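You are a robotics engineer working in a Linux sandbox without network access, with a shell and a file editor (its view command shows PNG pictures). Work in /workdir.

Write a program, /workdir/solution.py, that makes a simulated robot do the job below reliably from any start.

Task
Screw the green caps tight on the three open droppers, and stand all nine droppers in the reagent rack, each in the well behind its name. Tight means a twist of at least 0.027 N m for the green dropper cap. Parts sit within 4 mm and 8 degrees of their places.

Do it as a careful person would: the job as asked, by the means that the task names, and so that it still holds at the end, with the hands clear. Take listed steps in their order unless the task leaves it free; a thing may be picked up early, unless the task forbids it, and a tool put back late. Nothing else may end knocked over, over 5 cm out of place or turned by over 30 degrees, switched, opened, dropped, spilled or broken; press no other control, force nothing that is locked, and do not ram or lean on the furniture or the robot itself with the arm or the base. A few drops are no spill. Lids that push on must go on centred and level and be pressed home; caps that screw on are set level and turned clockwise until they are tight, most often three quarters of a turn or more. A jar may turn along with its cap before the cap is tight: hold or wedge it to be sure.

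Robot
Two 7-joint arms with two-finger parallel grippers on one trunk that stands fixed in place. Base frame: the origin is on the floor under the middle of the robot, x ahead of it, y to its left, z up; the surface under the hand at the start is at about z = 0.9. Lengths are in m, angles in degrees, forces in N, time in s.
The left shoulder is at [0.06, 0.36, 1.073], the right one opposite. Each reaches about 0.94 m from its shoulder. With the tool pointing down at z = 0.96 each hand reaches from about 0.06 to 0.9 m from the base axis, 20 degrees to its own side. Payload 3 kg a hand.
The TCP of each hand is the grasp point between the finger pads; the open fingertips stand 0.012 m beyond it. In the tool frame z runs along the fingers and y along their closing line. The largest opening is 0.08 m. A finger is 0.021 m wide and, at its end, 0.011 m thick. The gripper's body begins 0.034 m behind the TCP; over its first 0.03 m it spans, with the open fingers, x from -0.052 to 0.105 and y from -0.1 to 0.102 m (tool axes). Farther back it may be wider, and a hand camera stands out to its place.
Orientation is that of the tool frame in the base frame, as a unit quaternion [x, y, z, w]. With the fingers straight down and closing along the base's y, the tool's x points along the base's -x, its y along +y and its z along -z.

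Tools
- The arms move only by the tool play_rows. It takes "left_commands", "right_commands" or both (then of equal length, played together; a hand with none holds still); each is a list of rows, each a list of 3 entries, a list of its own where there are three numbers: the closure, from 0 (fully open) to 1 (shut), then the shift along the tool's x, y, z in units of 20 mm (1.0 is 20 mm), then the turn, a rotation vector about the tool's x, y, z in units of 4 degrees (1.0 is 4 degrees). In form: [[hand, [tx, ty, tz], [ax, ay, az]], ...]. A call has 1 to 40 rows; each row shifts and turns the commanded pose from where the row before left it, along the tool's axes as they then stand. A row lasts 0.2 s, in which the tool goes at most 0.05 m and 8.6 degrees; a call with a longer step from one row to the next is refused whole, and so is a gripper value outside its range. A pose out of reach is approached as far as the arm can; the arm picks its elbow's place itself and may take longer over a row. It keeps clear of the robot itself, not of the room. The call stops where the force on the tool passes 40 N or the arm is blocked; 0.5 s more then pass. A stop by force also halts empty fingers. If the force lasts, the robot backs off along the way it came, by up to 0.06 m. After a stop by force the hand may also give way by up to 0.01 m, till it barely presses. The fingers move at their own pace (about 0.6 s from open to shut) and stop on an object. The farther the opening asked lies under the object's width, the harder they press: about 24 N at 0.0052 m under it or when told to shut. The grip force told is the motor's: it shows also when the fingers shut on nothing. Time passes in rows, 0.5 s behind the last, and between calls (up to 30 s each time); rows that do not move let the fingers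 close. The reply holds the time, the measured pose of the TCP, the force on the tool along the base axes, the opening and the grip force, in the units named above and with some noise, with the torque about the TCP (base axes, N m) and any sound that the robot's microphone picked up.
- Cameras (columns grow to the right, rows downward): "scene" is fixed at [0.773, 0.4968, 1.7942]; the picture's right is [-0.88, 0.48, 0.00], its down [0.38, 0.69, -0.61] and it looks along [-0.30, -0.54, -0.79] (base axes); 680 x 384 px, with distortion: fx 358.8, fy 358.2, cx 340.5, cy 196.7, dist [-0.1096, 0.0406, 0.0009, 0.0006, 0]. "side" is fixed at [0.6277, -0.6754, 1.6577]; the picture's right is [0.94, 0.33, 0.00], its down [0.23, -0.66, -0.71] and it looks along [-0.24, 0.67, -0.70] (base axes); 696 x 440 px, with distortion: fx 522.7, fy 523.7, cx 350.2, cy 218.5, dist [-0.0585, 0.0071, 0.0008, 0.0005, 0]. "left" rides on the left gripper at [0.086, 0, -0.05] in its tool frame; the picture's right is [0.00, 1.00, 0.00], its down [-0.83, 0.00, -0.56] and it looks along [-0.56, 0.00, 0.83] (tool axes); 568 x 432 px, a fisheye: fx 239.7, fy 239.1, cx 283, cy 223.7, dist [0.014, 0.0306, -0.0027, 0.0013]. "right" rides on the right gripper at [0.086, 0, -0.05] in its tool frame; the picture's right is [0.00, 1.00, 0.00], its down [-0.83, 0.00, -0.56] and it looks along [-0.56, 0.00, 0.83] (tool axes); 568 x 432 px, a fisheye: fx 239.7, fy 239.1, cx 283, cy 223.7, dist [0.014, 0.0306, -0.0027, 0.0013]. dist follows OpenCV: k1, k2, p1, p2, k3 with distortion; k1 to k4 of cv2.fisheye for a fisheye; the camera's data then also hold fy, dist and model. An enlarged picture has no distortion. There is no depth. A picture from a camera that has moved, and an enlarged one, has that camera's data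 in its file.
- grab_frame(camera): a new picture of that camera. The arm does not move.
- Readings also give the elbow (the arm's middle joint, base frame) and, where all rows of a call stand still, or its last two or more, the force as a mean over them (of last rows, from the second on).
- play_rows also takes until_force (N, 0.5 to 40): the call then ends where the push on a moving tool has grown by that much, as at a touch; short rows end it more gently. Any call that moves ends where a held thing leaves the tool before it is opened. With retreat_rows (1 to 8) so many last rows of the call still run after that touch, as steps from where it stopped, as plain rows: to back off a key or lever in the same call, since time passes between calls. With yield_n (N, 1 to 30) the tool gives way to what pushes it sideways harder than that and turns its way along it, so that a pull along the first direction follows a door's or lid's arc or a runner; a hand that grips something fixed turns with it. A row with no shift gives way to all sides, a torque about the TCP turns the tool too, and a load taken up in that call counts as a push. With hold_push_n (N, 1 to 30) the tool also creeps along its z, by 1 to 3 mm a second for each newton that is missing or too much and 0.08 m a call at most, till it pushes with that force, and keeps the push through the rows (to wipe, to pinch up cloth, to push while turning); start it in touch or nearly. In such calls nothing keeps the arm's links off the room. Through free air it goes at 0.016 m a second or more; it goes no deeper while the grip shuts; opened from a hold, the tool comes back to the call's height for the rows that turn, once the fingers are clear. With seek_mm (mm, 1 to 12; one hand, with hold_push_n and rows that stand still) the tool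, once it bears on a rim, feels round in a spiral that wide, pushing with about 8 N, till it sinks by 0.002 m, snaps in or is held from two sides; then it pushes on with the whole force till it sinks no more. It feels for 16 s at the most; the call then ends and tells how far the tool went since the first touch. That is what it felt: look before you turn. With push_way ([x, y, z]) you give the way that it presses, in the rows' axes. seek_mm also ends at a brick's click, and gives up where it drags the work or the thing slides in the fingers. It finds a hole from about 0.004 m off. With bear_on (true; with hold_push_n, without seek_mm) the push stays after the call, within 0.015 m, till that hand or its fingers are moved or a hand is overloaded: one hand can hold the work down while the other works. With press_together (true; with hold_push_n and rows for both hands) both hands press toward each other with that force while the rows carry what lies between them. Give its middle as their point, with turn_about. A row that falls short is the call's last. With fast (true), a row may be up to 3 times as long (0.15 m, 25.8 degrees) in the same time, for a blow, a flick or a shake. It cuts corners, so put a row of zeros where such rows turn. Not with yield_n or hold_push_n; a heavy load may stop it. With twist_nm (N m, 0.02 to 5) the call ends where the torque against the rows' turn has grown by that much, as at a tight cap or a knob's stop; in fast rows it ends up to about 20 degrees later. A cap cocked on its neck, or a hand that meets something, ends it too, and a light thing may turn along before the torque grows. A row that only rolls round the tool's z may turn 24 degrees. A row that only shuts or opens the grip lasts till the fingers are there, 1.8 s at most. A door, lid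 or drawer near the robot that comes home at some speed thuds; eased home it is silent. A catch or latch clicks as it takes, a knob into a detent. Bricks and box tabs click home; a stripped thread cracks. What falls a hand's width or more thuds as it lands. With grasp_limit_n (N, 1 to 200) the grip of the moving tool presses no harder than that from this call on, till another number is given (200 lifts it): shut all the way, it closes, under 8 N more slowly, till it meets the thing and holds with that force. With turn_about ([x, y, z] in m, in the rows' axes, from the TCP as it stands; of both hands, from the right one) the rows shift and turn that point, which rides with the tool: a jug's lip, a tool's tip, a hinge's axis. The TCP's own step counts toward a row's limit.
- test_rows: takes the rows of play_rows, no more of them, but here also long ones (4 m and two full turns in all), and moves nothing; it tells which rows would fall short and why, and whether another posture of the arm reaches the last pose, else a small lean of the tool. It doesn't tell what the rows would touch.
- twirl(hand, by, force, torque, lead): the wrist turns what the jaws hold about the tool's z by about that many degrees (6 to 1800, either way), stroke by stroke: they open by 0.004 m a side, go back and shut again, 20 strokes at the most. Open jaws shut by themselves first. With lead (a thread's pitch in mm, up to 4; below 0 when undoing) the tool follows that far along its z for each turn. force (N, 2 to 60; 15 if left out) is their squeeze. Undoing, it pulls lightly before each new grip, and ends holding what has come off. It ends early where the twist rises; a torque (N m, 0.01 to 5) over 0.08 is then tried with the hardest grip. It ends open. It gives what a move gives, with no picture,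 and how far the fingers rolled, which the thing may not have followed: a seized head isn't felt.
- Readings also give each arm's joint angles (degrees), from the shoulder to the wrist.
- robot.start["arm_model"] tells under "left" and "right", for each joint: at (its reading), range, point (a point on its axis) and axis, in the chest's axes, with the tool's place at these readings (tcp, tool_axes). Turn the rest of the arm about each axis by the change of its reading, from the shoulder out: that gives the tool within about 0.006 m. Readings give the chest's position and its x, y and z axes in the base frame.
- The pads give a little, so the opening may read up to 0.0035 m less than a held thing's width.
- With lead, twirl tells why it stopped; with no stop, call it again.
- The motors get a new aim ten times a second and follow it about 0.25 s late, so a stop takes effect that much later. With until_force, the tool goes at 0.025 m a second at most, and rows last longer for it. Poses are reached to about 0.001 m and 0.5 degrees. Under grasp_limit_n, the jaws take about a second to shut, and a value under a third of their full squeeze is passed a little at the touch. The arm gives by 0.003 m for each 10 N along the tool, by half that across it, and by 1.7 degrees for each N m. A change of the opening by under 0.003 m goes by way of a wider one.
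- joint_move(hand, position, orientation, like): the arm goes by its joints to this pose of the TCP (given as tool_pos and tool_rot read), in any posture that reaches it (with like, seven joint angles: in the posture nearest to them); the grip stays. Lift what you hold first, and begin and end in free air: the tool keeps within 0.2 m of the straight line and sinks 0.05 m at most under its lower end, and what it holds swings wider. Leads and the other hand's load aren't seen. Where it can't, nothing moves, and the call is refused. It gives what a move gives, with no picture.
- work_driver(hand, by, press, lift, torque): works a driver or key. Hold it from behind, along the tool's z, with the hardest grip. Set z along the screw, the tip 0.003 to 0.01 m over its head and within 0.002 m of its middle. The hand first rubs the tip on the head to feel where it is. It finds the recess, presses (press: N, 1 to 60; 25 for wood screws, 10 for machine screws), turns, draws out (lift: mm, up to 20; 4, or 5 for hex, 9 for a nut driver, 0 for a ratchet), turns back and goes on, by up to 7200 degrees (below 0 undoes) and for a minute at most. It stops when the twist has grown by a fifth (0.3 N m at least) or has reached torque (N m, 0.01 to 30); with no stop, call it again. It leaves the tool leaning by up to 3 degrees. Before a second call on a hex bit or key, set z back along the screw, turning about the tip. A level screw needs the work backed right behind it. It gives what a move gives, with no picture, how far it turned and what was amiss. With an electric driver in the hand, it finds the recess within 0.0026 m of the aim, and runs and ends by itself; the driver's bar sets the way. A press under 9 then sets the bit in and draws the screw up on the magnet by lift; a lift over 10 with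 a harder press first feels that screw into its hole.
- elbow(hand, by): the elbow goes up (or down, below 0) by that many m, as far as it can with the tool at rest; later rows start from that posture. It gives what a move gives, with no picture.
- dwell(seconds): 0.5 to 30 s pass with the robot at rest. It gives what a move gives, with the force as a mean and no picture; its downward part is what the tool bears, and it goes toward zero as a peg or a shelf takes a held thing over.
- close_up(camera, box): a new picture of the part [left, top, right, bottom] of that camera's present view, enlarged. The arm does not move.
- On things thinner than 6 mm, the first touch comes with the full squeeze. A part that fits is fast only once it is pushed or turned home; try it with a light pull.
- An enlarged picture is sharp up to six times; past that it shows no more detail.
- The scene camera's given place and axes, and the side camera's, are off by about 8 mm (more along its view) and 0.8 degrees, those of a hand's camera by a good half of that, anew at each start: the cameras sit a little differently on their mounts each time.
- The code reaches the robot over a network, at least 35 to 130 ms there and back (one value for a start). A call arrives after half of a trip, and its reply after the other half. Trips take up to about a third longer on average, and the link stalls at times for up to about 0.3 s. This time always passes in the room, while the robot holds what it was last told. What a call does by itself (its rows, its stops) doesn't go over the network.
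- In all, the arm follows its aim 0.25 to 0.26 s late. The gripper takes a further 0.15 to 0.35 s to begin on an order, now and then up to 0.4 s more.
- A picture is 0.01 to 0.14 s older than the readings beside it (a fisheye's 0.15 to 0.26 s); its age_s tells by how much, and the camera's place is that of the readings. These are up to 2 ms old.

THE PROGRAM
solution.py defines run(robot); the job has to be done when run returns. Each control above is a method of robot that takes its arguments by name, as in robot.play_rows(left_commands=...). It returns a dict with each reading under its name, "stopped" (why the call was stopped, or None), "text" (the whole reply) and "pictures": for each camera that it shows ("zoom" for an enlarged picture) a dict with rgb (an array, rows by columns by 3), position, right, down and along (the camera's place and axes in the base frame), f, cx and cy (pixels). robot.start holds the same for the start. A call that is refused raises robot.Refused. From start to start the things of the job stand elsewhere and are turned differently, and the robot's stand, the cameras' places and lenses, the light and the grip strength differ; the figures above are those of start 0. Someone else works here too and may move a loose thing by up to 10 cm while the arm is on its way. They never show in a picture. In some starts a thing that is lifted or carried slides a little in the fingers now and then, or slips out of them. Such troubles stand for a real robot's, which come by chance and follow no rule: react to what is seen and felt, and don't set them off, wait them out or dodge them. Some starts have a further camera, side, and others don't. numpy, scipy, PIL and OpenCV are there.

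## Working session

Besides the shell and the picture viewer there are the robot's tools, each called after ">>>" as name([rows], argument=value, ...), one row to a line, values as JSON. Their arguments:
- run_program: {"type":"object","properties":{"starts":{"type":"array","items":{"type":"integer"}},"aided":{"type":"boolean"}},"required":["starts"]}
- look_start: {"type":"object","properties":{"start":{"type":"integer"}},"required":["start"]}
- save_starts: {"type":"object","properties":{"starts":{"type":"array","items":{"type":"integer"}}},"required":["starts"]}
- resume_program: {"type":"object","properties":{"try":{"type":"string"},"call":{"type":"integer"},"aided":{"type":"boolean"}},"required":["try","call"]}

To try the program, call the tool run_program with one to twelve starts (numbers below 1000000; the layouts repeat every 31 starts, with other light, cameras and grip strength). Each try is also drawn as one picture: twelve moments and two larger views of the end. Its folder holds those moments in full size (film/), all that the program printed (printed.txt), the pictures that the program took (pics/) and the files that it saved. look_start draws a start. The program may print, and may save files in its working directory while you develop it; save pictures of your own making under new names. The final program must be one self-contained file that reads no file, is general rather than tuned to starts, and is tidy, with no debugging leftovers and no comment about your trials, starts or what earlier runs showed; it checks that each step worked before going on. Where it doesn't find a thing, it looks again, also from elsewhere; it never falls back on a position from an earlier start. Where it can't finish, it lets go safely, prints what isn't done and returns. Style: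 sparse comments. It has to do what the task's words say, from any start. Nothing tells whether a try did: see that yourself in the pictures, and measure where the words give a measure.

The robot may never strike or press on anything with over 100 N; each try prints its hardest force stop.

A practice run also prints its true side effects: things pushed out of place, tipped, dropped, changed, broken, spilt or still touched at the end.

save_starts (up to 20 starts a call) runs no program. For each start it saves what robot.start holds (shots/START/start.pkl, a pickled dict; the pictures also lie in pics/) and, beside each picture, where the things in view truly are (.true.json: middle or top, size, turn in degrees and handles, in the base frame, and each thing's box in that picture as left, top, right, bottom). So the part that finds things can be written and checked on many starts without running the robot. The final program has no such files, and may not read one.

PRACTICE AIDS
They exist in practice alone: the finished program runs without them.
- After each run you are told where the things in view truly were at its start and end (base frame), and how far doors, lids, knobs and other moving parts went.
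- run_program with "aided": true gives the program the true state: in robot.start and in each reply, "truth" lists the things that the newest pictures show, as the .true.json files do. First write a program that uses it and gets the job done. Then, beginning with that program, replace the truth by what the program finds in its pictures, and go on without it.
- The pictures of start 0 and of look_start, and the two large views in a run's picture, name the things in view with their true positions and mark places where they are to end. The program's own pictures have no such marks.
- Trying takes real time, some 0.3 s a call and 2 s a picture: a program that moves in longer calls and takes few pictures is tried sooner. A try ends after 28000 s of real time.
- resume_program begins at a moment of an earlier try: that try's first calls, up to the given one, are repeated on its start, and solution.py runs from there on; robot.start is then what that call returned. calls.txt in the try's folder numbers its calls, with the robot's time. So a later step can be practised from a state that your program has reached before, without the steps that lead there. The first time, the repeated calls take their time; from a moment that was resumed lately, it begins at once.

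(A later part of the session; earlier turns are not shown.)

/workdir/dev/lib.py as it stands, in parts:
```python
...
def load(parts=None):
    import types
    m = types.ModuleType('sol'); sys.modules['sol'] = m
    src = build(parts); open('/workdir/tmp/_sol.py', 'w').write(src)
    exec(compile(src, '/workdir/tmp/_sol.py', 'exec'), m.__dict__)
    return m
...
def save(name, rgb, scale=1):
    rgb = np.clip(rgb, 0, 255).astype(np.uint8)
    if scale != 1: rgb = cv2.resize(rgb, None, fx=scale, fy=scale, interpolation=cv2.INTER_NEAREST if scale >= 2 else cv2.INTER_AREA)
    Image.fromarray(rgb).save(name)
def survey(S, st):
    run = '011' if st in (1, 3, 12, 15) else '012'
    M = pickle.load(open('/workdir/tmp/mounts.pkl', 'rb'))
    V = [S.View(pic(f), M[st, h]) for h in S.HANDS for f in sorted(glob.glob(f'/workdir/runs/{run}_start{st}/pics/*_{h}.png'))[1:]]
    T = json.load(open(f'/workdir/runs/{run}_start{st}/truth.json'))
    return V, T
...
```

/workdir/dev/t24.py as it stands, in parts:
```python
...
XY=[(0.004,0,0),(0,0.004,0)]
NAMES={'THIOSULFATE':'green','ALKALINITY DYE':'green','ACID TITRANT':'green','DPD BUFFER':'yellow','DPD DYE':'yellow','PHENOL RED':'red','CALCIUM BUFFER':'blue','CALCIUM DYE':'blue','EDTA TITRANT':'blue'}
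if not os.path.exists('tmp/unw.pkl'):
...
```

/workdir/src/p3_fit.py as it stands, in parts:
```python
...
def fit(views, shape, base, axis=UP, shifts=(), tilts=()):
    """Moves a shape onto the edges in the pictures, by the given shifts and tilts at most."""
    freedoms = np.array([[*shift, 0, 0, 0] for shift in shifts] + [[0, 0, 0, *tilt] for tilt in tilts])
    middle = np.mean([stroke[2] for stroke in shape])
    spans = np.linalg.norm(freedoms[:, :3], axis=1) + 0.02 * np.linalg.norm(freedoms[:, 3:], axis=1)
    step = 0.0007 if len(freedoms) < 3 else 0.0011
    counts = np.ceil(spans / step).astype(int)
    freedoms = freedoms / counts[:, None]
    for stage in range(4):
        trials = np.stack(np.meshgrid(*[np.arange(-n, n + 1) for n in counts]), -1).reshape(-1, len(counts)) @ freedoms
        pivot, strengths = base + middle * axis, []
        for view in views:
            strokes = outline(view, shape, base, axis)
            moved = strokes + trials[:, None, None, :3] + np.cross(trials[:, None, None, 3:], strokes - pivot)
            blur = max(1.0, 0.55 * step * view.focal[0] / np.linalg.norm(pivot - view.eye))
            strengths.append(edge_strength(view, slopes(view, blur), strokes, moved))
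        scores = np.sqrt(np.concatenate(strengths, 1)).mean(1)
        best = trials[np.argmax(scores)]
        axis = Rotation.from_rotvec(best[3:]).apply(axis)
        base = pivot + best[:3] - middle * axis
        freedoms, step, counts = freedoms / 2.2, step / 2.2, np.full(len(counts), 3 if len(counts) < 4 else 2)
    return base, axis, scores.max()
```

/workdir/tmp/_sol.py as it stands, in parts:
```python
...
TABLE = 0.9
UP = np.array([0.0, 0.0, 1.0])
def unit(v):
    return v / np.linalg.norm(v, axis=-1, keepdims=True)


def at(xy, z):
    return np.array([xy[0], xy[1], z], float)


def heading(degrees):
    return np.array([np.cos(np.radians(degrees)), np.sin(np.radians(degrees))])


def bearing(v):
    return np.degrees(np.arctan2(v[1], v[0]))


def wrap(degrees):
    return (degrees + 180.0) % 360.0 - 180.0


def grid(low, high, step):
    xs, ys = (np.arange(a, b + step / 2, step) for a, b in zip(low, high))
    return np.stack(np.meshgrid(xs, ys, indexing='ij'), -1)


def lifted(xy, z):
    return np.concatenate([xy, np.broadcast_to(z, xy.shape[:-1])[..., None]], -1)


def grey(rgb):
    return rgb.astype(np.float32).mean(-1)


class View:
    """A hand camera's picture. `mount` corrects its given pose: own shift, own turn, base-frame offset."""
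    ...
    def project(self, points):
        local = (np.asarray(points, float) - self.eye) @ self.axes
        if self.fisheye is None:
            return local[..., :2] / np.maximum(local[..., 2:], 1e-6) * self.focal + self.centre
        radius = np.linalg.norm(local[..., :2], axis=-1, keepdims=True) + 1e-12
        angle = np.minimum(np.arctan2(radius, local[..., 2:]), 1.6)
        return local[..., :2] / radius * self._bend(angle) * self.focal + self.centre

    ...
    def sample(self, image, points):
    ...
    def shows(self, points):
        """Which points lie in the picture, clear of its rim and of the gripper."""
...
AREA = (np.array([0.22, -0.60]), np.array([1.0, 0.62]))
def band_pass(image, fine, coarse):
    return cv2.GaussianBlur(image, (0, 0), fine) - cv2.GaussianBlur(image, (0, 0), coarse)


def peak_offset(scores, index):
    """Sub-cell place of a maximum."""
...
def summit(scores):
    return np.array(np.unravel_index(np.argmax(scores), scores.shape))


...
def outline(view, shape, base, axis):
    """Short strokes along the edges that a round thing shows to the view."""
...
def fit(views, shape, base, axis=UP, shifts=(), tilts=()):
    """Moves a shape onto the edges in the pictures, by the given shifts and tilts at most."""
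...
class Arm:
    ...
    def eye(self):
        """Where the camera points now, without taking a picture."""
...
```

View /workdir/tmp/a.png

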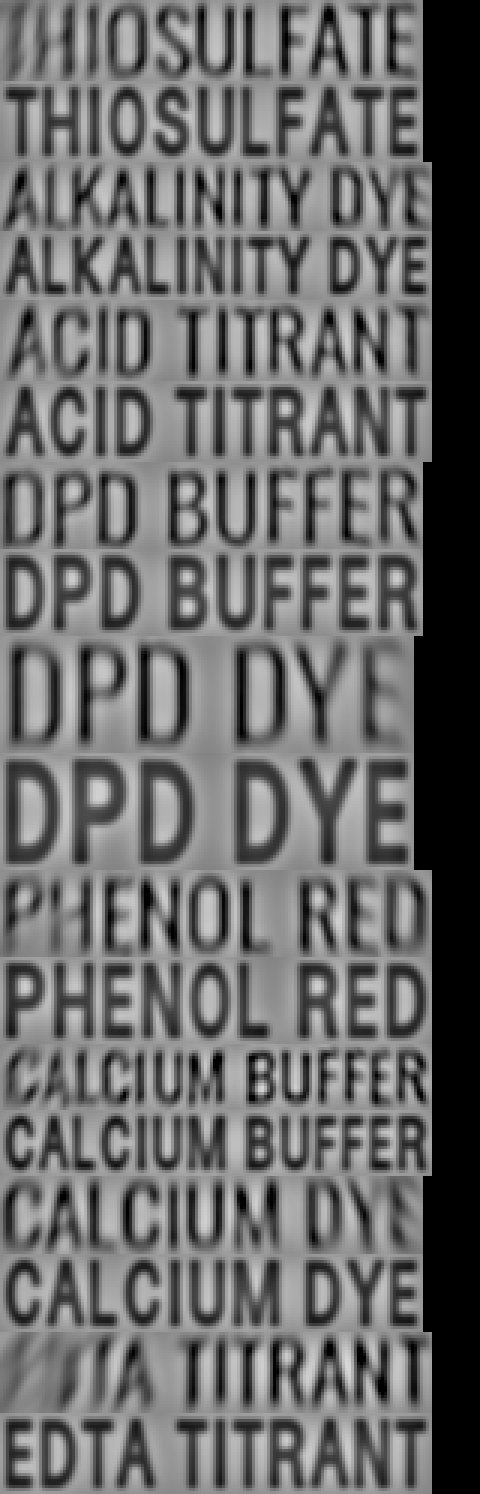

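```bash
cd /workdir; cat > dev/t25.py <<'E'
from lib import *
S = load()
M=pickle.load(open('/workdir/tmp/mounts.pkl','rb')); Z=pickle.load(open('/workdir/tmp/zooms.pkl','rb'))
BODY=[('side',.0135,.008,.0135,.038),('side',.012,.040,.012,.048),('near',.0135,.0411),('near',.0135,.0078)]
NECK=[('side',.0079,.059,.0079,.065),('side',.0033,.0735,.0024,.0785),('near',.008,.0599),('far',.008,.066)]
ims=[]
for st,t,p,h in Z:
    if 'acid' in t['name']:
        v=S.View(p,M[st,h]); c=S.at(t['centre'],0.9)
        b,a,s=S.fit([v],BODY+NECK,c,shifts=[(0.004,0,0),(0,0.004,0)])
        print(st,t['centre'],t['foot_top_z'],v.eye.round(3),(b-c).round(4),s)
        im=v.rgb.copy()
        for k in v.project(S.outline(v,BODY+NECK,c,S.UP)): cv2.polylines(im,[k.round().astype(np.int32)],False,(255,0,0))
        ims.append(cv2.resize(im,(380,380)))
save('tmp/a.png',np.hstack(ims))
E
python3 dev/t25.py
```

```text
5 [0.641, 0.099, 0.941] [0.901, 0.982] [0.535 0.076 1.075] [0.001  0.0013 0.    ] 0.4864227006517236
9 [0.682, -0.084, 0.94] [0.9, 0.981] [ 0.576 -0.095  1.081] [0.0005 0.0013 0.    ] 0.5243428509846286
18 [0.643, -0.003, 0.941] [0.901, 0.982] [ 0.552 -0.031  1.065] [0.0007 0.0011 0.    ] 0.4473220410427888
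22 [0.69, 0.048, 0.941] [0.901, 0.982] [0.589 0.051 1.067] [0.0009 0.0002 0.    ] 0.45188932821917394
27 [0.693, 0.048, 0.941] [0.901, 0.982] [0.59  0.023 1.08 ] [0.0011 0.0011 0.    ] 0.5469809592050628
```

View /workdir/tmp/a.png

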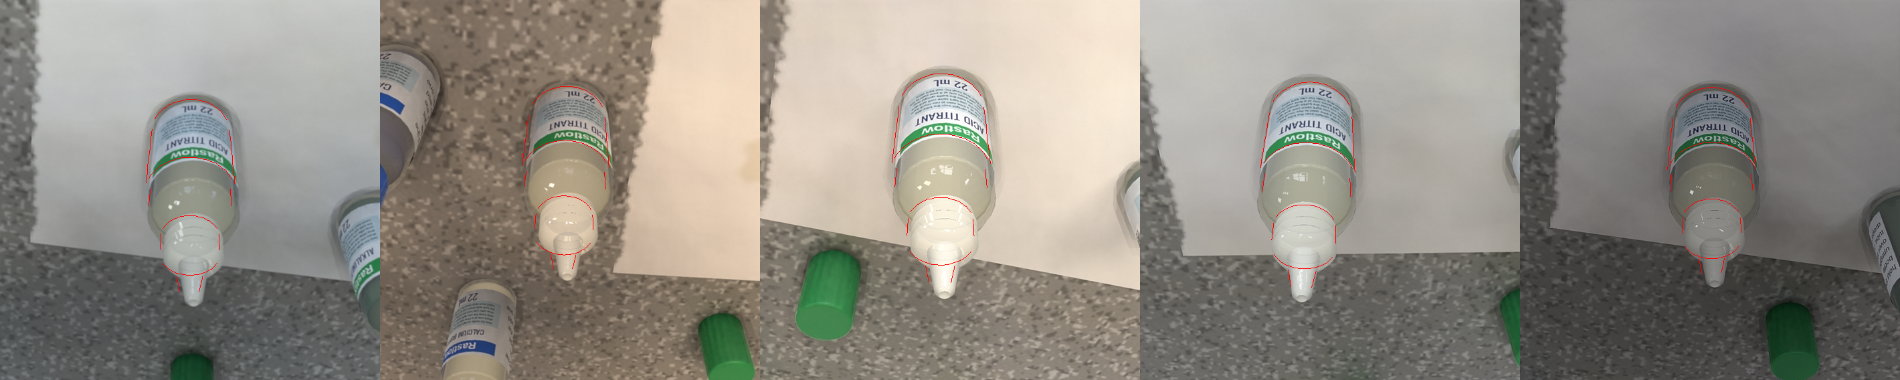

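```bash
cd /workdir; rm src/p4_scene.py; cat > src/p4_things.py <<'E'


NAMES = {'THIOSULFATE': 'green', 'ALKALINITY DYE': 'green', 'ACID TITRANT': 'green',
         'DPD BUFFER': 'yellow', 'DPD DYE': 'yellow', 'PHENOL RED': 'red',
         'CALCIUM BUFFER': 'blue', 'CALCIUM DYE': 'blue', 'EDTA TITRANT': 'blue'}
HUES = {'green': (-0.68, 0.74, -0.06), 'yellow': (0.47, 0.34, -0.81),
        'blue': (-0.68, -0.04, 0.73), 'red': (0.82, -0.39, -0.42)}
BODY_RADIUS, CAP_RADIUS, RIM_HEIGHT = 0.0135, 0.0106, 0.0583
BODY = [('side', BODY_RADIUS, 0.008, BODY_RADIUS, 0.038), ('side', 0.012, 0.040, 0.012, 0.048),
        ('near', BODY_RADIUS, 0.0411), ('near', BODY_RADIUS, 0.0078)]
NECK = [('side', 0.0079, 0.059, 0.0079, 0.065), ('side', 0.0033, 0.0735, 0.0024, 0.0785),
        ('near', 0.008, 0.0599), ('far', 0.008, 0.066), ('far', 0.002, 0.0802)]
LETTER_WIDTHS = {'I': 12, 'M': 56, 'E': 32, 'F': 31, 'L': 32, 'T': 37, 'A': 46, 'Y': 46, ' ': 12}


def cap_shape(rim):
    return [('side', CAP_RADIUS, rim + 0.002, CAP_RADIUS, rim + 0.024),
            ('near', CAP_RADIUS, rim + 0.0003), ('far', 0.0103, rim + 0.0263)]


def chroma(tones):
    return tones - tones.mean(-1, keepdims=True)


def has_hue(tones, colour):
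    along = chroma(tones) @ np.float32(HUES[colour])
    return (along > 0.3) & (along > 0.95 * np.linalg.norm(chroma(tones), axis=-1))


def lettering(text, width, height=None):
    """The text as it would be printed, dark on light."""
    parts = []
    for letter in text:
        canvas = np.zeros((120, 120), np.uint8)
        cv2.putText(canvas, '-' if letter == ' ' else letter, (10, 100), cv2.FONT_HERSHEY_SIMPLEX, 3, 255, 9)
        x, y, w, h = cv2.boundingRect(canvas)
        glyph = cv2.resize(canvas[y:y + h, x:x + w], (LETTER_WIDTHS.get(letter, 42), 81)) * (letter != ' ')
        parts.append(np.pad(glyph, ((0, 0), (2 if letter in 'AYT' else 7 if letter == 'I' else 5,) * 2)))
    line = np.hstack(parts)[:, 4:-4].astype(np.float32)
    line = cv2.resize(line, (width, height or round(width * 81 / line.shape[1])), interpolation=cv2.INTER_AREA)
    return -band_pass(np.pad(line, 12), 1.0, 5)[10:-10, 10:-10]


def likeness(rgb, prints):
    image = band_pass(np.log(grey(rgb) + 10), 0.7, 5)
    return max(cv2.matchTemplate(image, print_, cv2.TM_CCOEFF_NORMED).max() for print_ in prints)


class Thing:
    """A loose 'cap', an 'open' dropper or a 'capped' one."""
    # shape, height, radius, height of the grip, radius there
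    KINDS = {'cap': (cap_shape(0), 0.027, CAP_RADIUS, 0.021, CAP_RADIUS),
             'open': (BODY + NECK, 0.081, BODY_RADIUS, 0.071, 0.007),
             'capped': (BODY + cap_shape(RIM_HEIGHT), 0.085, BODY_RADIUS, 0.078, CAP_RADIUS)}

    def __init__(self, kind, colour, base, axis=UP):
        self.colour, self.base, self.axis = colour, base, axis
        self.name, self.tight, self.score = None, colour != 'green', 0.0
        self.become(kind)

    def become(self, kind):
        self.kind = kind
        self.shape, self.height, self.radius, self.grip_height, self.grip_radius = self.KINDS[kind]

    def __str__(self):
        noun = 'cap' if self.kind == 'cap' else f'{self.kind} dropper'
        return f'{(self.name or self.colour).lower()} {noun} at ({self.base[0]:.3f}, {self.base[1]:.3f})'

    @property
    def standing(self):
        return self.axis[2] > 0.7

    def point(self, height):
        return self.base + height * self.axis

    def locate(self, views, within=0.005):
        self.base, _, self.score = fit(views, self.shape, self.base, self.axis, [(within, 0, 0), (0, within, 0)])

    def coloured(self, view):
        """How much of the cap's place shows the cap's colour."""
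        spots = self.point(self.height - 0.0135) + 0.007 * (np.indices((3, 3, 3)).reshape(3, -1).T - 1) / 1.5
        tones = np.log(view.sample(view.rgb, spots) + 8.0) - np.median(np.log(view.rgb[::4, ::4] + 8.0), (0, 1))
        return has_hue(tones, self.colour).mean()

    def surface(self, heights, azimuths):
        rings = BODY_RADIUS * heading(azimuths).T
        return self.base + lifted(np.broadcast_to(rings, (len(heights),) + rings.shape), heights[:, None])

    def read(self, view, names):
        """The name that the label shows to this view, if it is beyond doubt."""
        facing = bearing(view.eye - self.base)
        label = view.sample(view.rgb, self.surface(np.arange(0.0365, 0.0245, -0.00015), facing + np.arange(-85, 85, 0.637)))
        scores = sorted((likeness(label, [lettering(name, width) for width in (134, 137, 140, 143)]), name) for name in names)
        print('DBG read', [(round(float(s), 2), n) for s, n in scores])
        return scores[-1][1] if scores[-1][0] > max([0.55] + [score + 0.17 for score, _ in scores[:-1]]) else None

    def label_side(self, views):
        """The azimuth of the label's coloured band, and how well that fits the views."""
        azimuths = np.arange(0, 360, 4.0)
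        marks, weights = np.zeros(len(azimuths)), np.zeros(len(azimuths))
        for view in views:
            weight = np.maximum(heading(azimuths).T @ unit((view.eye - self.base)[:2]) - 0.4, 0)
            band, paper = (np.log(view.sample(view.rgb, self.surface(np.array(heights), azimuths)) + 8.0)
                           for heights in ((0.0352, 0.0372, 0.0392), (0.009, 0.014, 0.028)))
            tint = chroma(band.mean(0) - paper.mean(0)) @ np.float32(HUES[self.colour])
            marks += weight * np.clip(tint / 0.15 - 1, -1, 1)
            weights += weight
        marks /= weights + 0.1
        fits = [marks @ np.where(abs(wrap(azimuths - side)) < 70, 1, -1) for side in azimuths]
        fits = ndimage.gaussian_filter1d(fits, 4, mode='wrap')
        return azimuths[np.argmax(fits)]


class Rack:
    """The rack's own x points from the names to their wells."""
    TOP, SIZE = 0.93, np.array([0.132, 0.292])
    WELLS = np.array([(0.042, 0.057 * (2 - k)) for k in range(5)] + [(-0.020, 0.057 * (1.5 - k)) for k in range(4)])
    LABEL, LABEL_SIZE = np.array([-0.0323, 0]), np.array([0.0194, 0.0526])

    def __init__(self, centre, angle):
        self.centre, self.angle = centre, angle
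        self.names = None

    def points(self, local, turn=0.0):
        angle = self.angle + turn
        return lifted(self.centre + local @ np.array([heading(angle), heading(angle + 90)]), self.TOP)

    def covers(self, xy, margin):
        local = (xy - self.centre) @ np.array([heading(self.angle), heading(self.angle + 90)]).T
        return (abs(local) < self.SIZE / 2 + margin).all(-1)

    def register(self, views, step, reach, turns):
        """Moves the rack onto its white labels in the pictures; tells how well they match."""
        local = grid(-self.SIZE / 2 - reach, self.SIZE / 2 + reach, step)
        edge = round(reach / step)
        offsets = local[edge:-edge, edge:-edge, None] - self.WELLS - self.LABEL
        model = np.clip((self.LABEL_SIZE / 2 - abs(offsets)) / step + 0.5, 0, 1).prod(-1).sum(-1).astype(np.float32)
        scores = []
        for turn in turns:
            points = self.points(local, turn)
            plans = [np.where(view.shows(points), view.sample(view.rgb, points).min(-1), np.nan) for view in views]
            plan = median(np.array(plans, np.float32))
            low, high = np.nanpercentile(plan, (35, 92)) if np.isfinite(plan).any() else (0, 0)
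            plan = np.nan_to_num(np.clip((plan - low) / (high - low + 1) * 2 - 0.5, 0, 1), nan=0.2).astype(np.float32)
            scores.append(cv2.matchTemplate(band_pass(plan, 1, 5), band_pass(model, 1, 5), cv2.TM_CCOEFF_NORMED))
        scores = np.array(scores)
        index, *shift = peak_offset(scores, summit(scores))
        self.angle += np.interp(index, np.arange(len(turns)), turns)
        self.centre = self.points((np.array(shift) - edge) * step)[:2]
        return scores.max()

    def well(self, name):
        return self.points(self.WELLS[self.names.index(name)])

    def read(self, view, index):
        """How well each name matches the label before this well."""
        local = self.WELLS[index] + self.LABEL - grid((-0.0115, -0.028), (0.0115, 0.028), 0.0003)
        label = view.sample(view.rgb, self.points(local))
        scores = []
        for name in NAMES:
            words = name.split()
            lines = [label] if len(words) == 1 else [label[:45], label[-45:]]
            sizes = [[(min(round(len(word) * height * aspect), 160), height) for height in (13, 15, 17, 19)
                      for aspect in (0.88, 0.94, 1.0, 1.06, 1.12)] for word in words]
            scores.append(np.mean([likeness(line, [lettering(word, *size) for size in options])
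                                   for line, word, options in zip(lines, words, sizes)]))
        return scores
E
cat > src/p5_survey.py <<'E'


CELL = 0.002
CELLS = grid(*AREA, CELL)


def blur(image, sigma):
    return cv2.GaussianBlur(image.astype(np.float32), (0, 0), sigma)


def local_mean(image, weights, sigma):
    def smooth(part):
        small = cv2.resize(part.astype(np.float32), None, fx=0.25, fy=0.25, interpolation=cv2.INTER_AREA)
        return cv2.resize(blur(small, sigma / 4), part.shape[1::-1])
    return smooth(np.nan_to_num(image) * weights[..., None]) / (smooth(weights)[..., None] + 1e-4)


def median(stack):
    """The median along the first axis of all that isn't NaN."""
    count = (~np.isnan(stack)).sum(0, keepdims=True)
    ordered = np.sort(stack, 0)
    return sum(np.take_along_axis(ordered, k, 0)[0] for k in ((count - 1) // 2, count // 2)) / 2


def cell_of(xy):
    index = np.clip(np.round((np.asarray(xy)[..., :2] - AREA[0]) / CELL), 0, np.array(CELLS.shape[:2]) - 1).astype(int)
    return index[..., 0], index[..., 1]


def peaks(image, least, apart):
    tops = (image == ndimage.maximum_filter(image, int(2 * apart / CELL) + 1)) & (image > least)
    labels, count = ndimage.label(tops, np.ones((3, 3)))
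    return [AREA[0] + CELL * np.array(c) for c in ndimage.center_of_mass(tops, labels, range(1, count + 1))]


def large(mask, area):
    labels = ndimage.label(mask)[0]
    return mask & (np.bincount(labels.ravel())[labels] * CELL ** 2 > area)


def distance_to(mask):
    return ndimage.distance_transform_edt(~mask) * CELL if mask.any() else np.ones(mask.shape)


class Survey:
    """What many views tell together: where the counter is bare, and what stands on it."""

    def __init__(self, views):
        self.views = views
        ground = lifted(CELLS, TABLE)
        self.seen = np.array([view.shows(ground) & (np.linalg.norm(CELLS - view.eye[:2], axis=-1) < 0.55) for view in views])
        self.tones = np.array([blur(np.log(view.sample(blur(view.rgb, 0.5), ground) + 8), 0.8) for view in views])
        self.tones[~self.seen] = np.nan
        for tones, seen in zip(self.tones, self.seen):
            tones -= np.median(tones[seen][::7], 0)
        for _ in range(2):
            plan = median(self.tones)
            for tones, seen in zip(self.tones, self.seen):
                tones -= np.median((tones - plan)[seen][::7], 0)
                tones -= local_mean(tones - plan, abs(tones - plan).max(-1) < 0.15, 20)
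        self.plan = plan = np.nan_to_num(median(self.tones))
        change = np.array([blur(np.minimum(abs(c.mean(-1)) + 2 * abs(chroma(c)).max(-1), 0.4), 0.7)
                           for c in np.nan_to_num(self.tones - plan)])
        count = self.seen.sum(0)
        flat = (((change < 0.07) & self.seen).sum(0) > 0.35 * count) & (count >= 3) & (abs(chroma(plan)).max(-1) < 0.12)
        light = (plan - local_mean(plan, flat & (abs(plan.mean(-1)) < 0.25), 40)).mean(-1)
        self.paper = ndimage.binary_fill_holes(large(flat & (light > 0.25), 0.01))
        ground = flat & (light > -0.45) & ((light < 0.16) | (distance_to(self.paper) < 0.007))
        ground = ndimage.binary_opening(ground, iterations=2)
        self.filled = np.where(ground, np.clip((change - 0.05) / 0.1, 0, 1), 1) * self.seen
        self.dark = ndimage.binary_fill_holes(large(ndimage.binary_opening(light < -0.5, iterations=3), 0.002))
        self.hues = {colour: has_hue(np.nan_to_num(self.tones), colour) for colour in HUES}

    def count(self, marks, z):
        """Sums what the views have marked on the counter along their rays through the level z."""
        total = 0
        for view, mark in zip(self.views, marks):
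            scale = (view.eye[2] - TABLE) / (view.eye[2] - z)
            i, j = (view.eye[:2] - AREA[0]) / CELL * (1 - scale)
            total = total + cv2.warpAffine(mark.astype(np.float32), np.array([[scale, 0, j], [0, scale, i]]),
                                           mark.shape[1::-1], flags=cv2.INTER_LINEAR | cv2.WARP_INVERSE_MAP)
        return total

    def share(self, marks, z, unseen=0.0):
        rays = self.count(self.seen, z)
        return (self.count(marks, z) + unseen * np.maximum(3 - rays, 0)) / np.maximum(rays, 3)

    def nearest(self, point, count):
        views = [view for view in self.views if view.shows(point + np.outer([-0.04, 0.04], UP)).all()]
        return sorted(views, key=lambda view: np.linalg.norm(view.eye - point))[:count]

    def heights(self, rack):
        levels = np.arange(TABLE + 0.005, 1.09, 0.005)
        sums = np.cumsum([self.share(self.filled, z, unseen=0.69) - 0.68 for z in levels], 0)
        heights = np.where(sums.max(0) > 0.3, levels[sums.argmax(0)], TABLE)
        heights[rack.covers(CELLS, 0.025)] = TABLE
        # Broad dark things block every ray and seem taller than they are.
        tall = ndimage.binary_opening((heights > 1.04) & (distance_to(self.dark) > 0.025), iterations=4)
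        return np.where(distance_to(tall) < 0.008, heights, np.minimum(heights, 0.996))

    def rack(self):
        blue = ndimage.binary_closing(self.share(self.hues['blue'], Rack.TOP) > 0.4, iterations=8)
        labels, count = ndimage.label(large(blue, 0.012))
        best, best_score = None, 0.35
        for label in range(1, count + 1):
            centre, sides, angle = cv2.minAreaRect(CELLS[labels == label].astype(np.float32))
            views = self.nearest(at(centre, Rack.TOP), 3)
            for flip in (0, 180) if views else ():
                rack = Rack(np.array(centre), angle + 90 * (sides[0] > sides[1]) + flip)
                score = rack.register(views, 0.002, 0.04, np.arange(-10, 11, 2))
                if score > best_score:
                    best, best_score = rack, score
                    rack.register(views, 0.001, 0.005, np.arange(-2, 2.1, 0.5))
        return best

    def candidates(self, kind, colour, marks, least):
        for xy in peaks(marks, least, 0.015):
            thing = Thing(kind, colour, at(xy, TABLE + 0.001 * self.paper[cell_of(xy)]))
            views = self.nearest(thing.point(0.04), 6)
            if len(views) > 2:
                thing.locate(views)
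                yield thing, marks[cell_of(xy)]

    def coloured_things(self, usable):
        found = []
        for kind, colour, z in [('capped', colour, 0.972) for colour in HUES] + [('cap', 'green', 0.913)]:
            for thing, share in self.candidates(kind, colour, blur(self.share(self.hues[colour], z), 2) * usable, 0.6):
                thing.score *= share
                found.append(thing)
        return found

    def open_droppers(self, usable):
        body = np.mean([self.share(self.filled, z) for z in (0.92, 0.935, 0.95, 0.96)], 0)
        body, above = blur(body, 2.5), blur(self.share(self.filled, 0.99, unseen=1), 4)
        found = []
        for thing, share in self.candidates('open', 'green', body * usable, 0.75):
            thing.dbg = (round(thing.score, 2), round(share, 2), round(above[cell_of(thing.base)], 2))
            thing.score = thing.score * share - 0.3 * max(above[cell_of(thing.base)] - 0.6, 0)
            found.append(thing)
        return found
E
git init -q 2>/dev/null; mv src/p5_arm.py src/p6_arm.py
cat > dev/t26.py <<'E'
from lib import *
S = load()
for st in map(int,sys.argv[1:]):
    V,T=survey(S,st)
    t0=time.time(); s=S.Survey(V)
    def true(xy):
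        t=min([t for t in T if not t['name'].endswith('dropper cap') or t['centre'][2]<0.93],key=lambda t:np.linalg.norm(np.array(t['centre'][:2])-xy)); d=np.linalg.norm(np.array(t['centre'][:2])-xy)
        return (t['name'],d) if d<0.04 else ('-',0)
    r=s.rack(); print('start',st,'rack',r.centre.round(4),round(r.angle,2))
    usable=~r.covers(S.CELLS,0.012)&~s.dark
    C=s.coloured_things(usable)
    good=[t for t in C if 'dropper' in true(t.base[:2])[0] and true(t.base[:2])[1]<0.003]
    print('  coloured',len(good),'min',round(min(t.score for t in good),2),'false',[(str(t),round(float(t.score),2)) for t in C if t not in good and t.score>0.3])
    for t in good: usable&=np.linalg.norm(S.CELLS-t.base[:2],axis=-1)>0.022
    O=sorted(s.open_droppers(usable),key=lambda t:-t.score)
    print('  open',[(true(t.base[:2])[0][:10],round(float(t.score),2),*map(lambda x:round(float(x),2),t.dbg)) for t in O[:5]])
    e=[]
    for t in good:
        if t.kind=='capped':
            y=[q for q in T if q['name']==true(t.base[:2])[0]][0]['yaw']+270
            e.append(round(S.wrap(t.label_side(s.nearest(t.point(0.04),12))-y)))
    print('  side',e,round(time.time()-t0,1))
E
python3 dev/t26.py 0 1 3 5 9 > tmp/o1 & python3 dev/t26.py 12 15 18 22 27; wait; cat tmp/o1; rm -rf .git
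```

```text
start 12 rack [ 0.3682 -0.1597] 360.01
  coloured 9 min 0.55 false [('red capped dropper at (0.676, -0.342)', 0.35)]
  open [('alkalinity', 0.57, 0.59, 0.98, 0.24), ('acid titra', 0.49, 0.52, 0.94, 0.43), ('thiosulfat', 0.4, 0.44, 0.92, 0.13), ('read butto', 0.38, 0.39, 1.0, 0.63), ('power butt', 0.36, 0.47, 1.0, 0.98)]
  side [-7, -9, 4, -12, 7, -7] 30.3
start 15 rack [ 0.3675 -0.3101] 360.11
  coloured 9 min 0.48 false [('red capped dropper at (0.674, -0.491)', 0.31)]
  open [('alkalinity', 0.5, 0.5, 0.98, 0.32), ('thiosulfat', 0.45, 0.47, 0.96, 0.23), ('zero butto', 0.38, 0.49, 1.0, 0.95), ('zero butto', 0.37, 0.48, 1.0, 0.97), ('acid titra', 0.35, 0.39, 0.9, 0.34)]
  side [-2, 4, 1, -26, 11, -2] 25.0
start 18 rack [ 0.3674 -0.3606] 360.11
  coloured 9 min 0.54 false [('blue capped dropper at (0.673, -0.514)', 0.33), ('red capped dropper at (0.678, -0.534)', 0.35)]
  open [('alkalinity', 0.55, 0.56, 0.98, 0.43), ('acid titra', 0.38, 0.41, 0.93, 0.56), ('thiosulfat', 0.37, 0.41, 0.9, 0.24), ('-', 0.35, 0.47, 1.0, 0.98), ('edta titra', 0.34, 0.38, 0.87, 0.57)]
  side [-8, -8, 1, -3, -3, 0] 25.5
start 22 rack [ 0.4172 -0.31  ] 360.27
  coloured 9 min 0.52 false [('red capped dropper at (0.735, -0.495)', 0.32)]
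  open [('alkalinity', 0.57, 0.59, 0.98, 0.23), ('zero butto', 0.42, 0.53, 1.0, 0.97), ('photometer', 0.35, 0.36, 0.98, 0.54), ('acid titra', 0.35, 0.38, 0.92, 0.22), ('-', 0.34, 0.39, 0.88, 0.59)]
  side [-11, -2, 4, 4, 4, 2] 25.9
start 27 rack [ 0.418  -0.3101] 360.28
  coloured 9 min 0.5 false [('red capped dropper at (0.734, -0.496)', 0.34)]
  open [('alkalinity', 0.59, 0.59, 0.99, 0.25), ('thiosulfat', 0.43, 0.48, 0.9, 0.26), ('acid titra', 0.43, 0.45, 0.95, 0.28), ('zero butto', 0.42, 0.54, 1.0, 1.0), ('-', 0.37, 0.49, 1.0, 1.0)]
  side [6, 2, -5, -6, -6, 2] 28.4
start 0 rack [ 0.3678 -0.2592] 359.98
  coloured 9 min 0.48 false [('red capped dropper at (0.682, -0.442)', 0.31)]
  open [('alkalinity', 0.63, 0.63, 0.99, 0.33), ('acid titra', 0.46, 0.5, 0.93, 0.26), ('thiosulfat', 0.43, 0.47, 0.93, 0.17), ('-', 0.4, 0.41, 0.97, 0.31), ('-', 0.38, 0.43, 1.0, 0.78)]
  side [5, 0, 176, -5, -4, -3] 32.0
start 1 rack [ 0.3677 -0.2596] 359.97
  coloured 9 min 0.5 false [('red capped dropper at (0.683, -0.440)', 0.32)]
  open [('alkalinity', 0.47, 0.48, 0.98, 0.39), ('acid titra', 0.45, 0.46, 0.97, 0.38), ('thiosulfat', 0.44, 0.5, 0.87, 0.21), ('-', 0.42, 0.44, 0.99, 0.64), ('-', 0.41, 0.42, 0.97, 0.45)]
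  side [-2, -6, -2, 0, -5, 7] 29.3
start 3 rack [ 0.3679 -0.2599] 360.0
  coloured 9 min 0.52 false [('red capped dropper at (0.689, -0.442)', 0.35)]
  open [('alkalinity', 0.61, 0.62, 0.98, 0.32), ('-', 0.41, 0.42, 0.99, 0.48), ('thiosulfat', 0.38, 0.42, 0.92, 0.17), ('-', 0.37, 0.4, 0.95, 0.61), ('-', 0.37, 0.37, 0.99, 0.6)]
  side [-8, 0, -4, -6, -4, 5] 27.3
start 5 rack [ 0.3679 -0.2594] 359.96
  coloured 9 min 0.47 false [('red capped dropper at (0.686, -0.442)', 0.32)]
  open [('alkalinity', 0.59, 0.6, 0.99, 0.24), ('thiosulfat', 0.44, 0.48, 0.93, 0.36), ('-', 0.41, 0.41, 1.0, 0.48), ('acid titra', 0.39, 0.41, 0.93, 0.27), ('-', 0.37, 0.41, 0.92, 0.58)]
  side [-1, -5, -2, -5, -5, -8] 27.9
start 9 rack [ 0.4178 -0.36  ] 360.07
  coloured 9 min 0.53 false [('blue capped dropper at (0.734, -0.513)', 0.34), ('red capped dropper at (0.733, -0.538)', 0.35)]
  open [('acid titra', 0.42, 0.46, 0.91, 0.31), ('thiosulfat', 0.4, 0.44, 0.92, 0.16), ('alkalinity', 0.39, 0.4, 0.99, 0.26), ('zero butto', 0.38, 0.5, 1.0, 1.0), ('phenol red', 0.36, 0.4, 0.91, 0.6)]
  side [-2, -3, -6, -2, -14, 0] 26.3
```

```bash
cd /workdir; python3 - <<'E'
s=open('src/p3_fit.py').read()
s=s.replace("""        best = trials[np.argmax(scores)]
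""","""        best = trials[np.argmax(scores)]
        if stage == 0:
            fit.peak = scores.max() - np.median(scores)
""")
open('src/p3_fit.py','w').write(s)
s=open('src/p5_survey.py').read()
s=s.replace("""        self.hues = {""","""        self.body = blur(np.mean([self.share(self.filled, z) for z in (0.92, 0.935, 0.95, 0.96)], 0), 2.5)
        self.broad = distance_to(distance_to(self.body < 0.85) > 0.03) < 0.028
        self.hues = {""")
s=s.replace("""        body = np.mean([self.share(self.filled, z) for z in (0.92, 0.935, 0.95, 0.96)], 0)
        body, above = blur(body, 2.5), blur(self.share(self.filled, 0.99, unseen=1), 4)
""","""        above = blur(self.share(self.filled, 0.99, unseen=1), 4)
""").replace("body * usable, 0.75","self.body * usable, 0.75").replace("thing.dbg = (round(thing.score, 2),","thing.dbg = (fit.peak, round(thing.score, 2),")
open('src/p5_survey.py','w').write(s)
E
cat > dev/cache.py <<'E'
from lib import *
S = load()
for st in map(int,sys.argv[1:]):
    V,T=survey(S,st); s=S.Survey(V)
    s.tones=None
    pickle.dump((s,T),open(f'tmp/sv{st}.pkl','wb'))
E
python3 dev/cache.py 0 1 3 5 9 & python3 dev/cache.py 12 15 18 22 27; wait
cat > dev/t26.py <<'E'
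from lib import *
S = load()
for st in map(int,sys.argv[1:]):
    s,T=pickle.load(open(f'tmp/sv{st}.pkl','rb'))
    def true(xy):
        t=min([t for t in T if not t['name'].endswith('dropper cap') or t['centre'][2]<0.93],key=lambda t:np.linalg.norm(np.array(t['centre'][:2])-xy)); d=np.linalg.norm(np.array(t['centre'][:2])-xy)
        return (t['name'],d) if d<0.04 else ('-',0)
    r=s.rack()
    usable=~r.covers(S.CELLS,0.012)&~s.broad
    C=s.coloured_things(usable)
    good=[t for t in C if 'dropper' in true(t.base[:2])[0] and true(t.base[:2])[1]<0.003]
    print(st,'coloured',len(good),'min',round(min(t.score for t in good),2),'false',[(str(t),round(float(t.score),2)) for t in C if t not in good and t.score>0.25])
    for t in good: usable&=np.linalg.norm(S.CELLS-t.base[:2],axis=-1)>0.022
    O=sorted(s.open_droppers(usable),key=lambda t:-t.dbg[0])
    for t in O[:5]: print('   ',true(t.base[:2])[0][:14].ljust(14),t.base[:2].round(2),round(float(t.score),2),np.round(t.dbg,3))
E
python3 dev/t26.py 0 1 3 5 9 > tmp/o1 & python3 dev/t26.py 12 15 18 22 27; wait; cat tmp/o1
```

```text
12 coloured 9 min 0.55 false []
    acid titrant d [0.69 0.11] 0.49 [0.17 0.52 0.94 0.43]
    alkalinity dye [0.65 0.28] 0.57 [0.148 0.59  0.98  0.24 ]
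    thiosulfate dr [0.64 0.36] 0.4 [0.094 0.44  0.92  0.13 ]
    read button    [ 0.66 -0.42] 0.4 [0.069 0.41  0.98  0.59 ]
    -              [ 0.64 -0.25] 0.23 [0.06 0.3  0.93 0.78]
15 coloured 9 min 0.48 false []
    thiosulfate dr [0.54 0.29] 0.45 [0.1  0.47 0.96 0.23]
    alkalinity dye [0.65 0.13] 0.5 [0.092 0.5   0.98  0.32 ]
    acid titrant d [0.66 0.07] 0.35 [0.071 0.39  0.9   0.34 ]
    -              [ 0.8  -0.37] 0.34 [0.063 0.38  0.93  0.63 ]
    -              [ 0.66 -0.37] 0.31 [0.05 0.33 0.98 0.63]
18 coloured 9 min 0.54 false []
    alkalinity dye [0.65 0.08] 0.55 [0.123 0.56  0.98  0.43 ]
    acid titrant d [ 0.64 -0.  ] 0.38 [0.08 0.41 0.93 0.56]
    thiosulfate dr [0.63 0.17] 0.37 [0.077 0.41  0.9   0.24 ]
    edta titrant d [ 0.76 -0.36] 0.34 [0.076 0.38  0.87  0.57 ]
    calcium dye dr [ 0.61 -0.07] 0.31 [0.075 0.39  0.81  0.58 ]
22 coloured 9 min 0.52 false [('green cap at (0.974, 0.034)', 0.28)]
    alkalinity dye [0.7  0.13] 0.57 [0.153 0.59  0.98  0.23 ]
    thiosulfate dr [0.69 0.21] 0.33 [0.074 0.38  0.88  0.15 ]
    acid titrant d [0.69 0.05] 0.35 [0.071 0.38  0.92  0.22 ]
    -              [ 0.71 -0.37] 0.37 [0.062 0.39  0.99  0.67 ]
    -              [ 0.71 -0.53] 0.28 [0.06 0.4  0.95 0.96]
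27 coloured 9 min 0.5 false [('green cap at (0.976, 0.031)', 0.31)]
    alkalinity dye [0.72 0.13] 0.59 [0.143 0.59  0.99  0.25 ]
    thiosulfate dr [0.61 0.31] 0.43 [0.118 0.48  0.9   0.26 ]
    acid titrant d [0.69 0.05] 0.43 [0.096 0.45  0.95  0.28 ]
    -              [ 0.84 -0.37] 0.32 [0.08 0.38 0.93 0.69]
    -              [ 0.71 -0.37] 0.37 [0.064 0.4   0.99  0.68 ]
0 coloured 9 min 0.48 false [('green cap at (0.924, 0.082)', 0.28)]
    alkalinity dye [0.65 0.18] 0.63 [0.164 0.63  0.99  0.33 ]
    acid titrant d [0.78 0.03] 0.46 [0.137 0.5   0.93  0.26 ]
    thiosulfate dr [0.66 0.28] 0.43 [0.113 0.47  0.93  0.17 ]
    calcium buffer [0.64 0.03] 0.32 [0.099 0.43  0.78  0.65 ]
    -              [ 0.8  -0.32] 0.38 [0.085 0.4   0.95  0.59 ]
1 coloured 9 min 0.5 false []
    thiosulfate dr [0.74 0.18] 0.44 [0.14 0.5  0.87 0.21]
    alkalinity dye [0.73 0.09] 0.47 [0.119 0.48  0.98  0.39 ]
    acid titrant d [0.61 0.01] 0.45 [0.104 0.46  0.97  0.38 ]
    -              [ 0.66 -0.32] 0.31 [0.072 0.36  0.98  0.78 ]
    -              [ 0.85 -0.46] 0.3 [0.071 0.34  0.9   0.39 ]
3 coloured 9 min 0.52 false [('green cap at (0.922, 0.082)', 0.26)]
    alkalinity dye [0.67 0.18] 0.61 [0.156 0.62  0.98  0.32 ]
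    -              [ 0.8  -0.32] 0.37 [0.096 0.39  0.93  0.6  ]
    phenol red dro [0.64 0.03] 0.28 [0.081 0.39  0.78  0.69 ]
    thiosulfate dr [0.64 0.26] 0.38 [0.076 0.42  0.92  0.17 ]
    calcium dye dr [ 0.7  -0.14] 0.27 [0.07 0.34 0.81 0.54]
5 coloured 9 min 0.47 false []
    alkalinity dye [0.67 0.18] 0.59 [0.137 0.6   0.99  0.24 ]
    thiosulfate dr [0.53 0.35] 0.44 [0.099 0.48  0.93  0.36 ]
    -              [ 0.66 -0.32] 0.27 [0.094 0.36  0.97  0.86 ]
    calcium dye dr [ 0.64 -0.19] 0.27 [0.089 0.36  0.75  0.61 ]
    acid titrant d [0.64 0.1 ] 0.39 [0.08 0.41 0.93 0.27]
9 coloured 9 min 0.53 false [('green cap at (0.974, -0.017)', 0.29)]
    acid titrant d [ 0.68 -0.08] 0.42 [0.138 0.46  0.91  0.31 ]
    thiosulfate dr [0.71 0.15] 0.4 [0.092 0.44  0.92  0.16 ]
    -              [ 0.71 -0.42] 0.35 [0.09 0.4  0.98 0.75]
    alkalinity dye [0.78 0.08] 0.39 [0.076 0.4   0.99  0.26 ]
    phenol red dro [ 0.63 -0.17] 0.36 [0.075 0.4   0.91  0.6  ]
```

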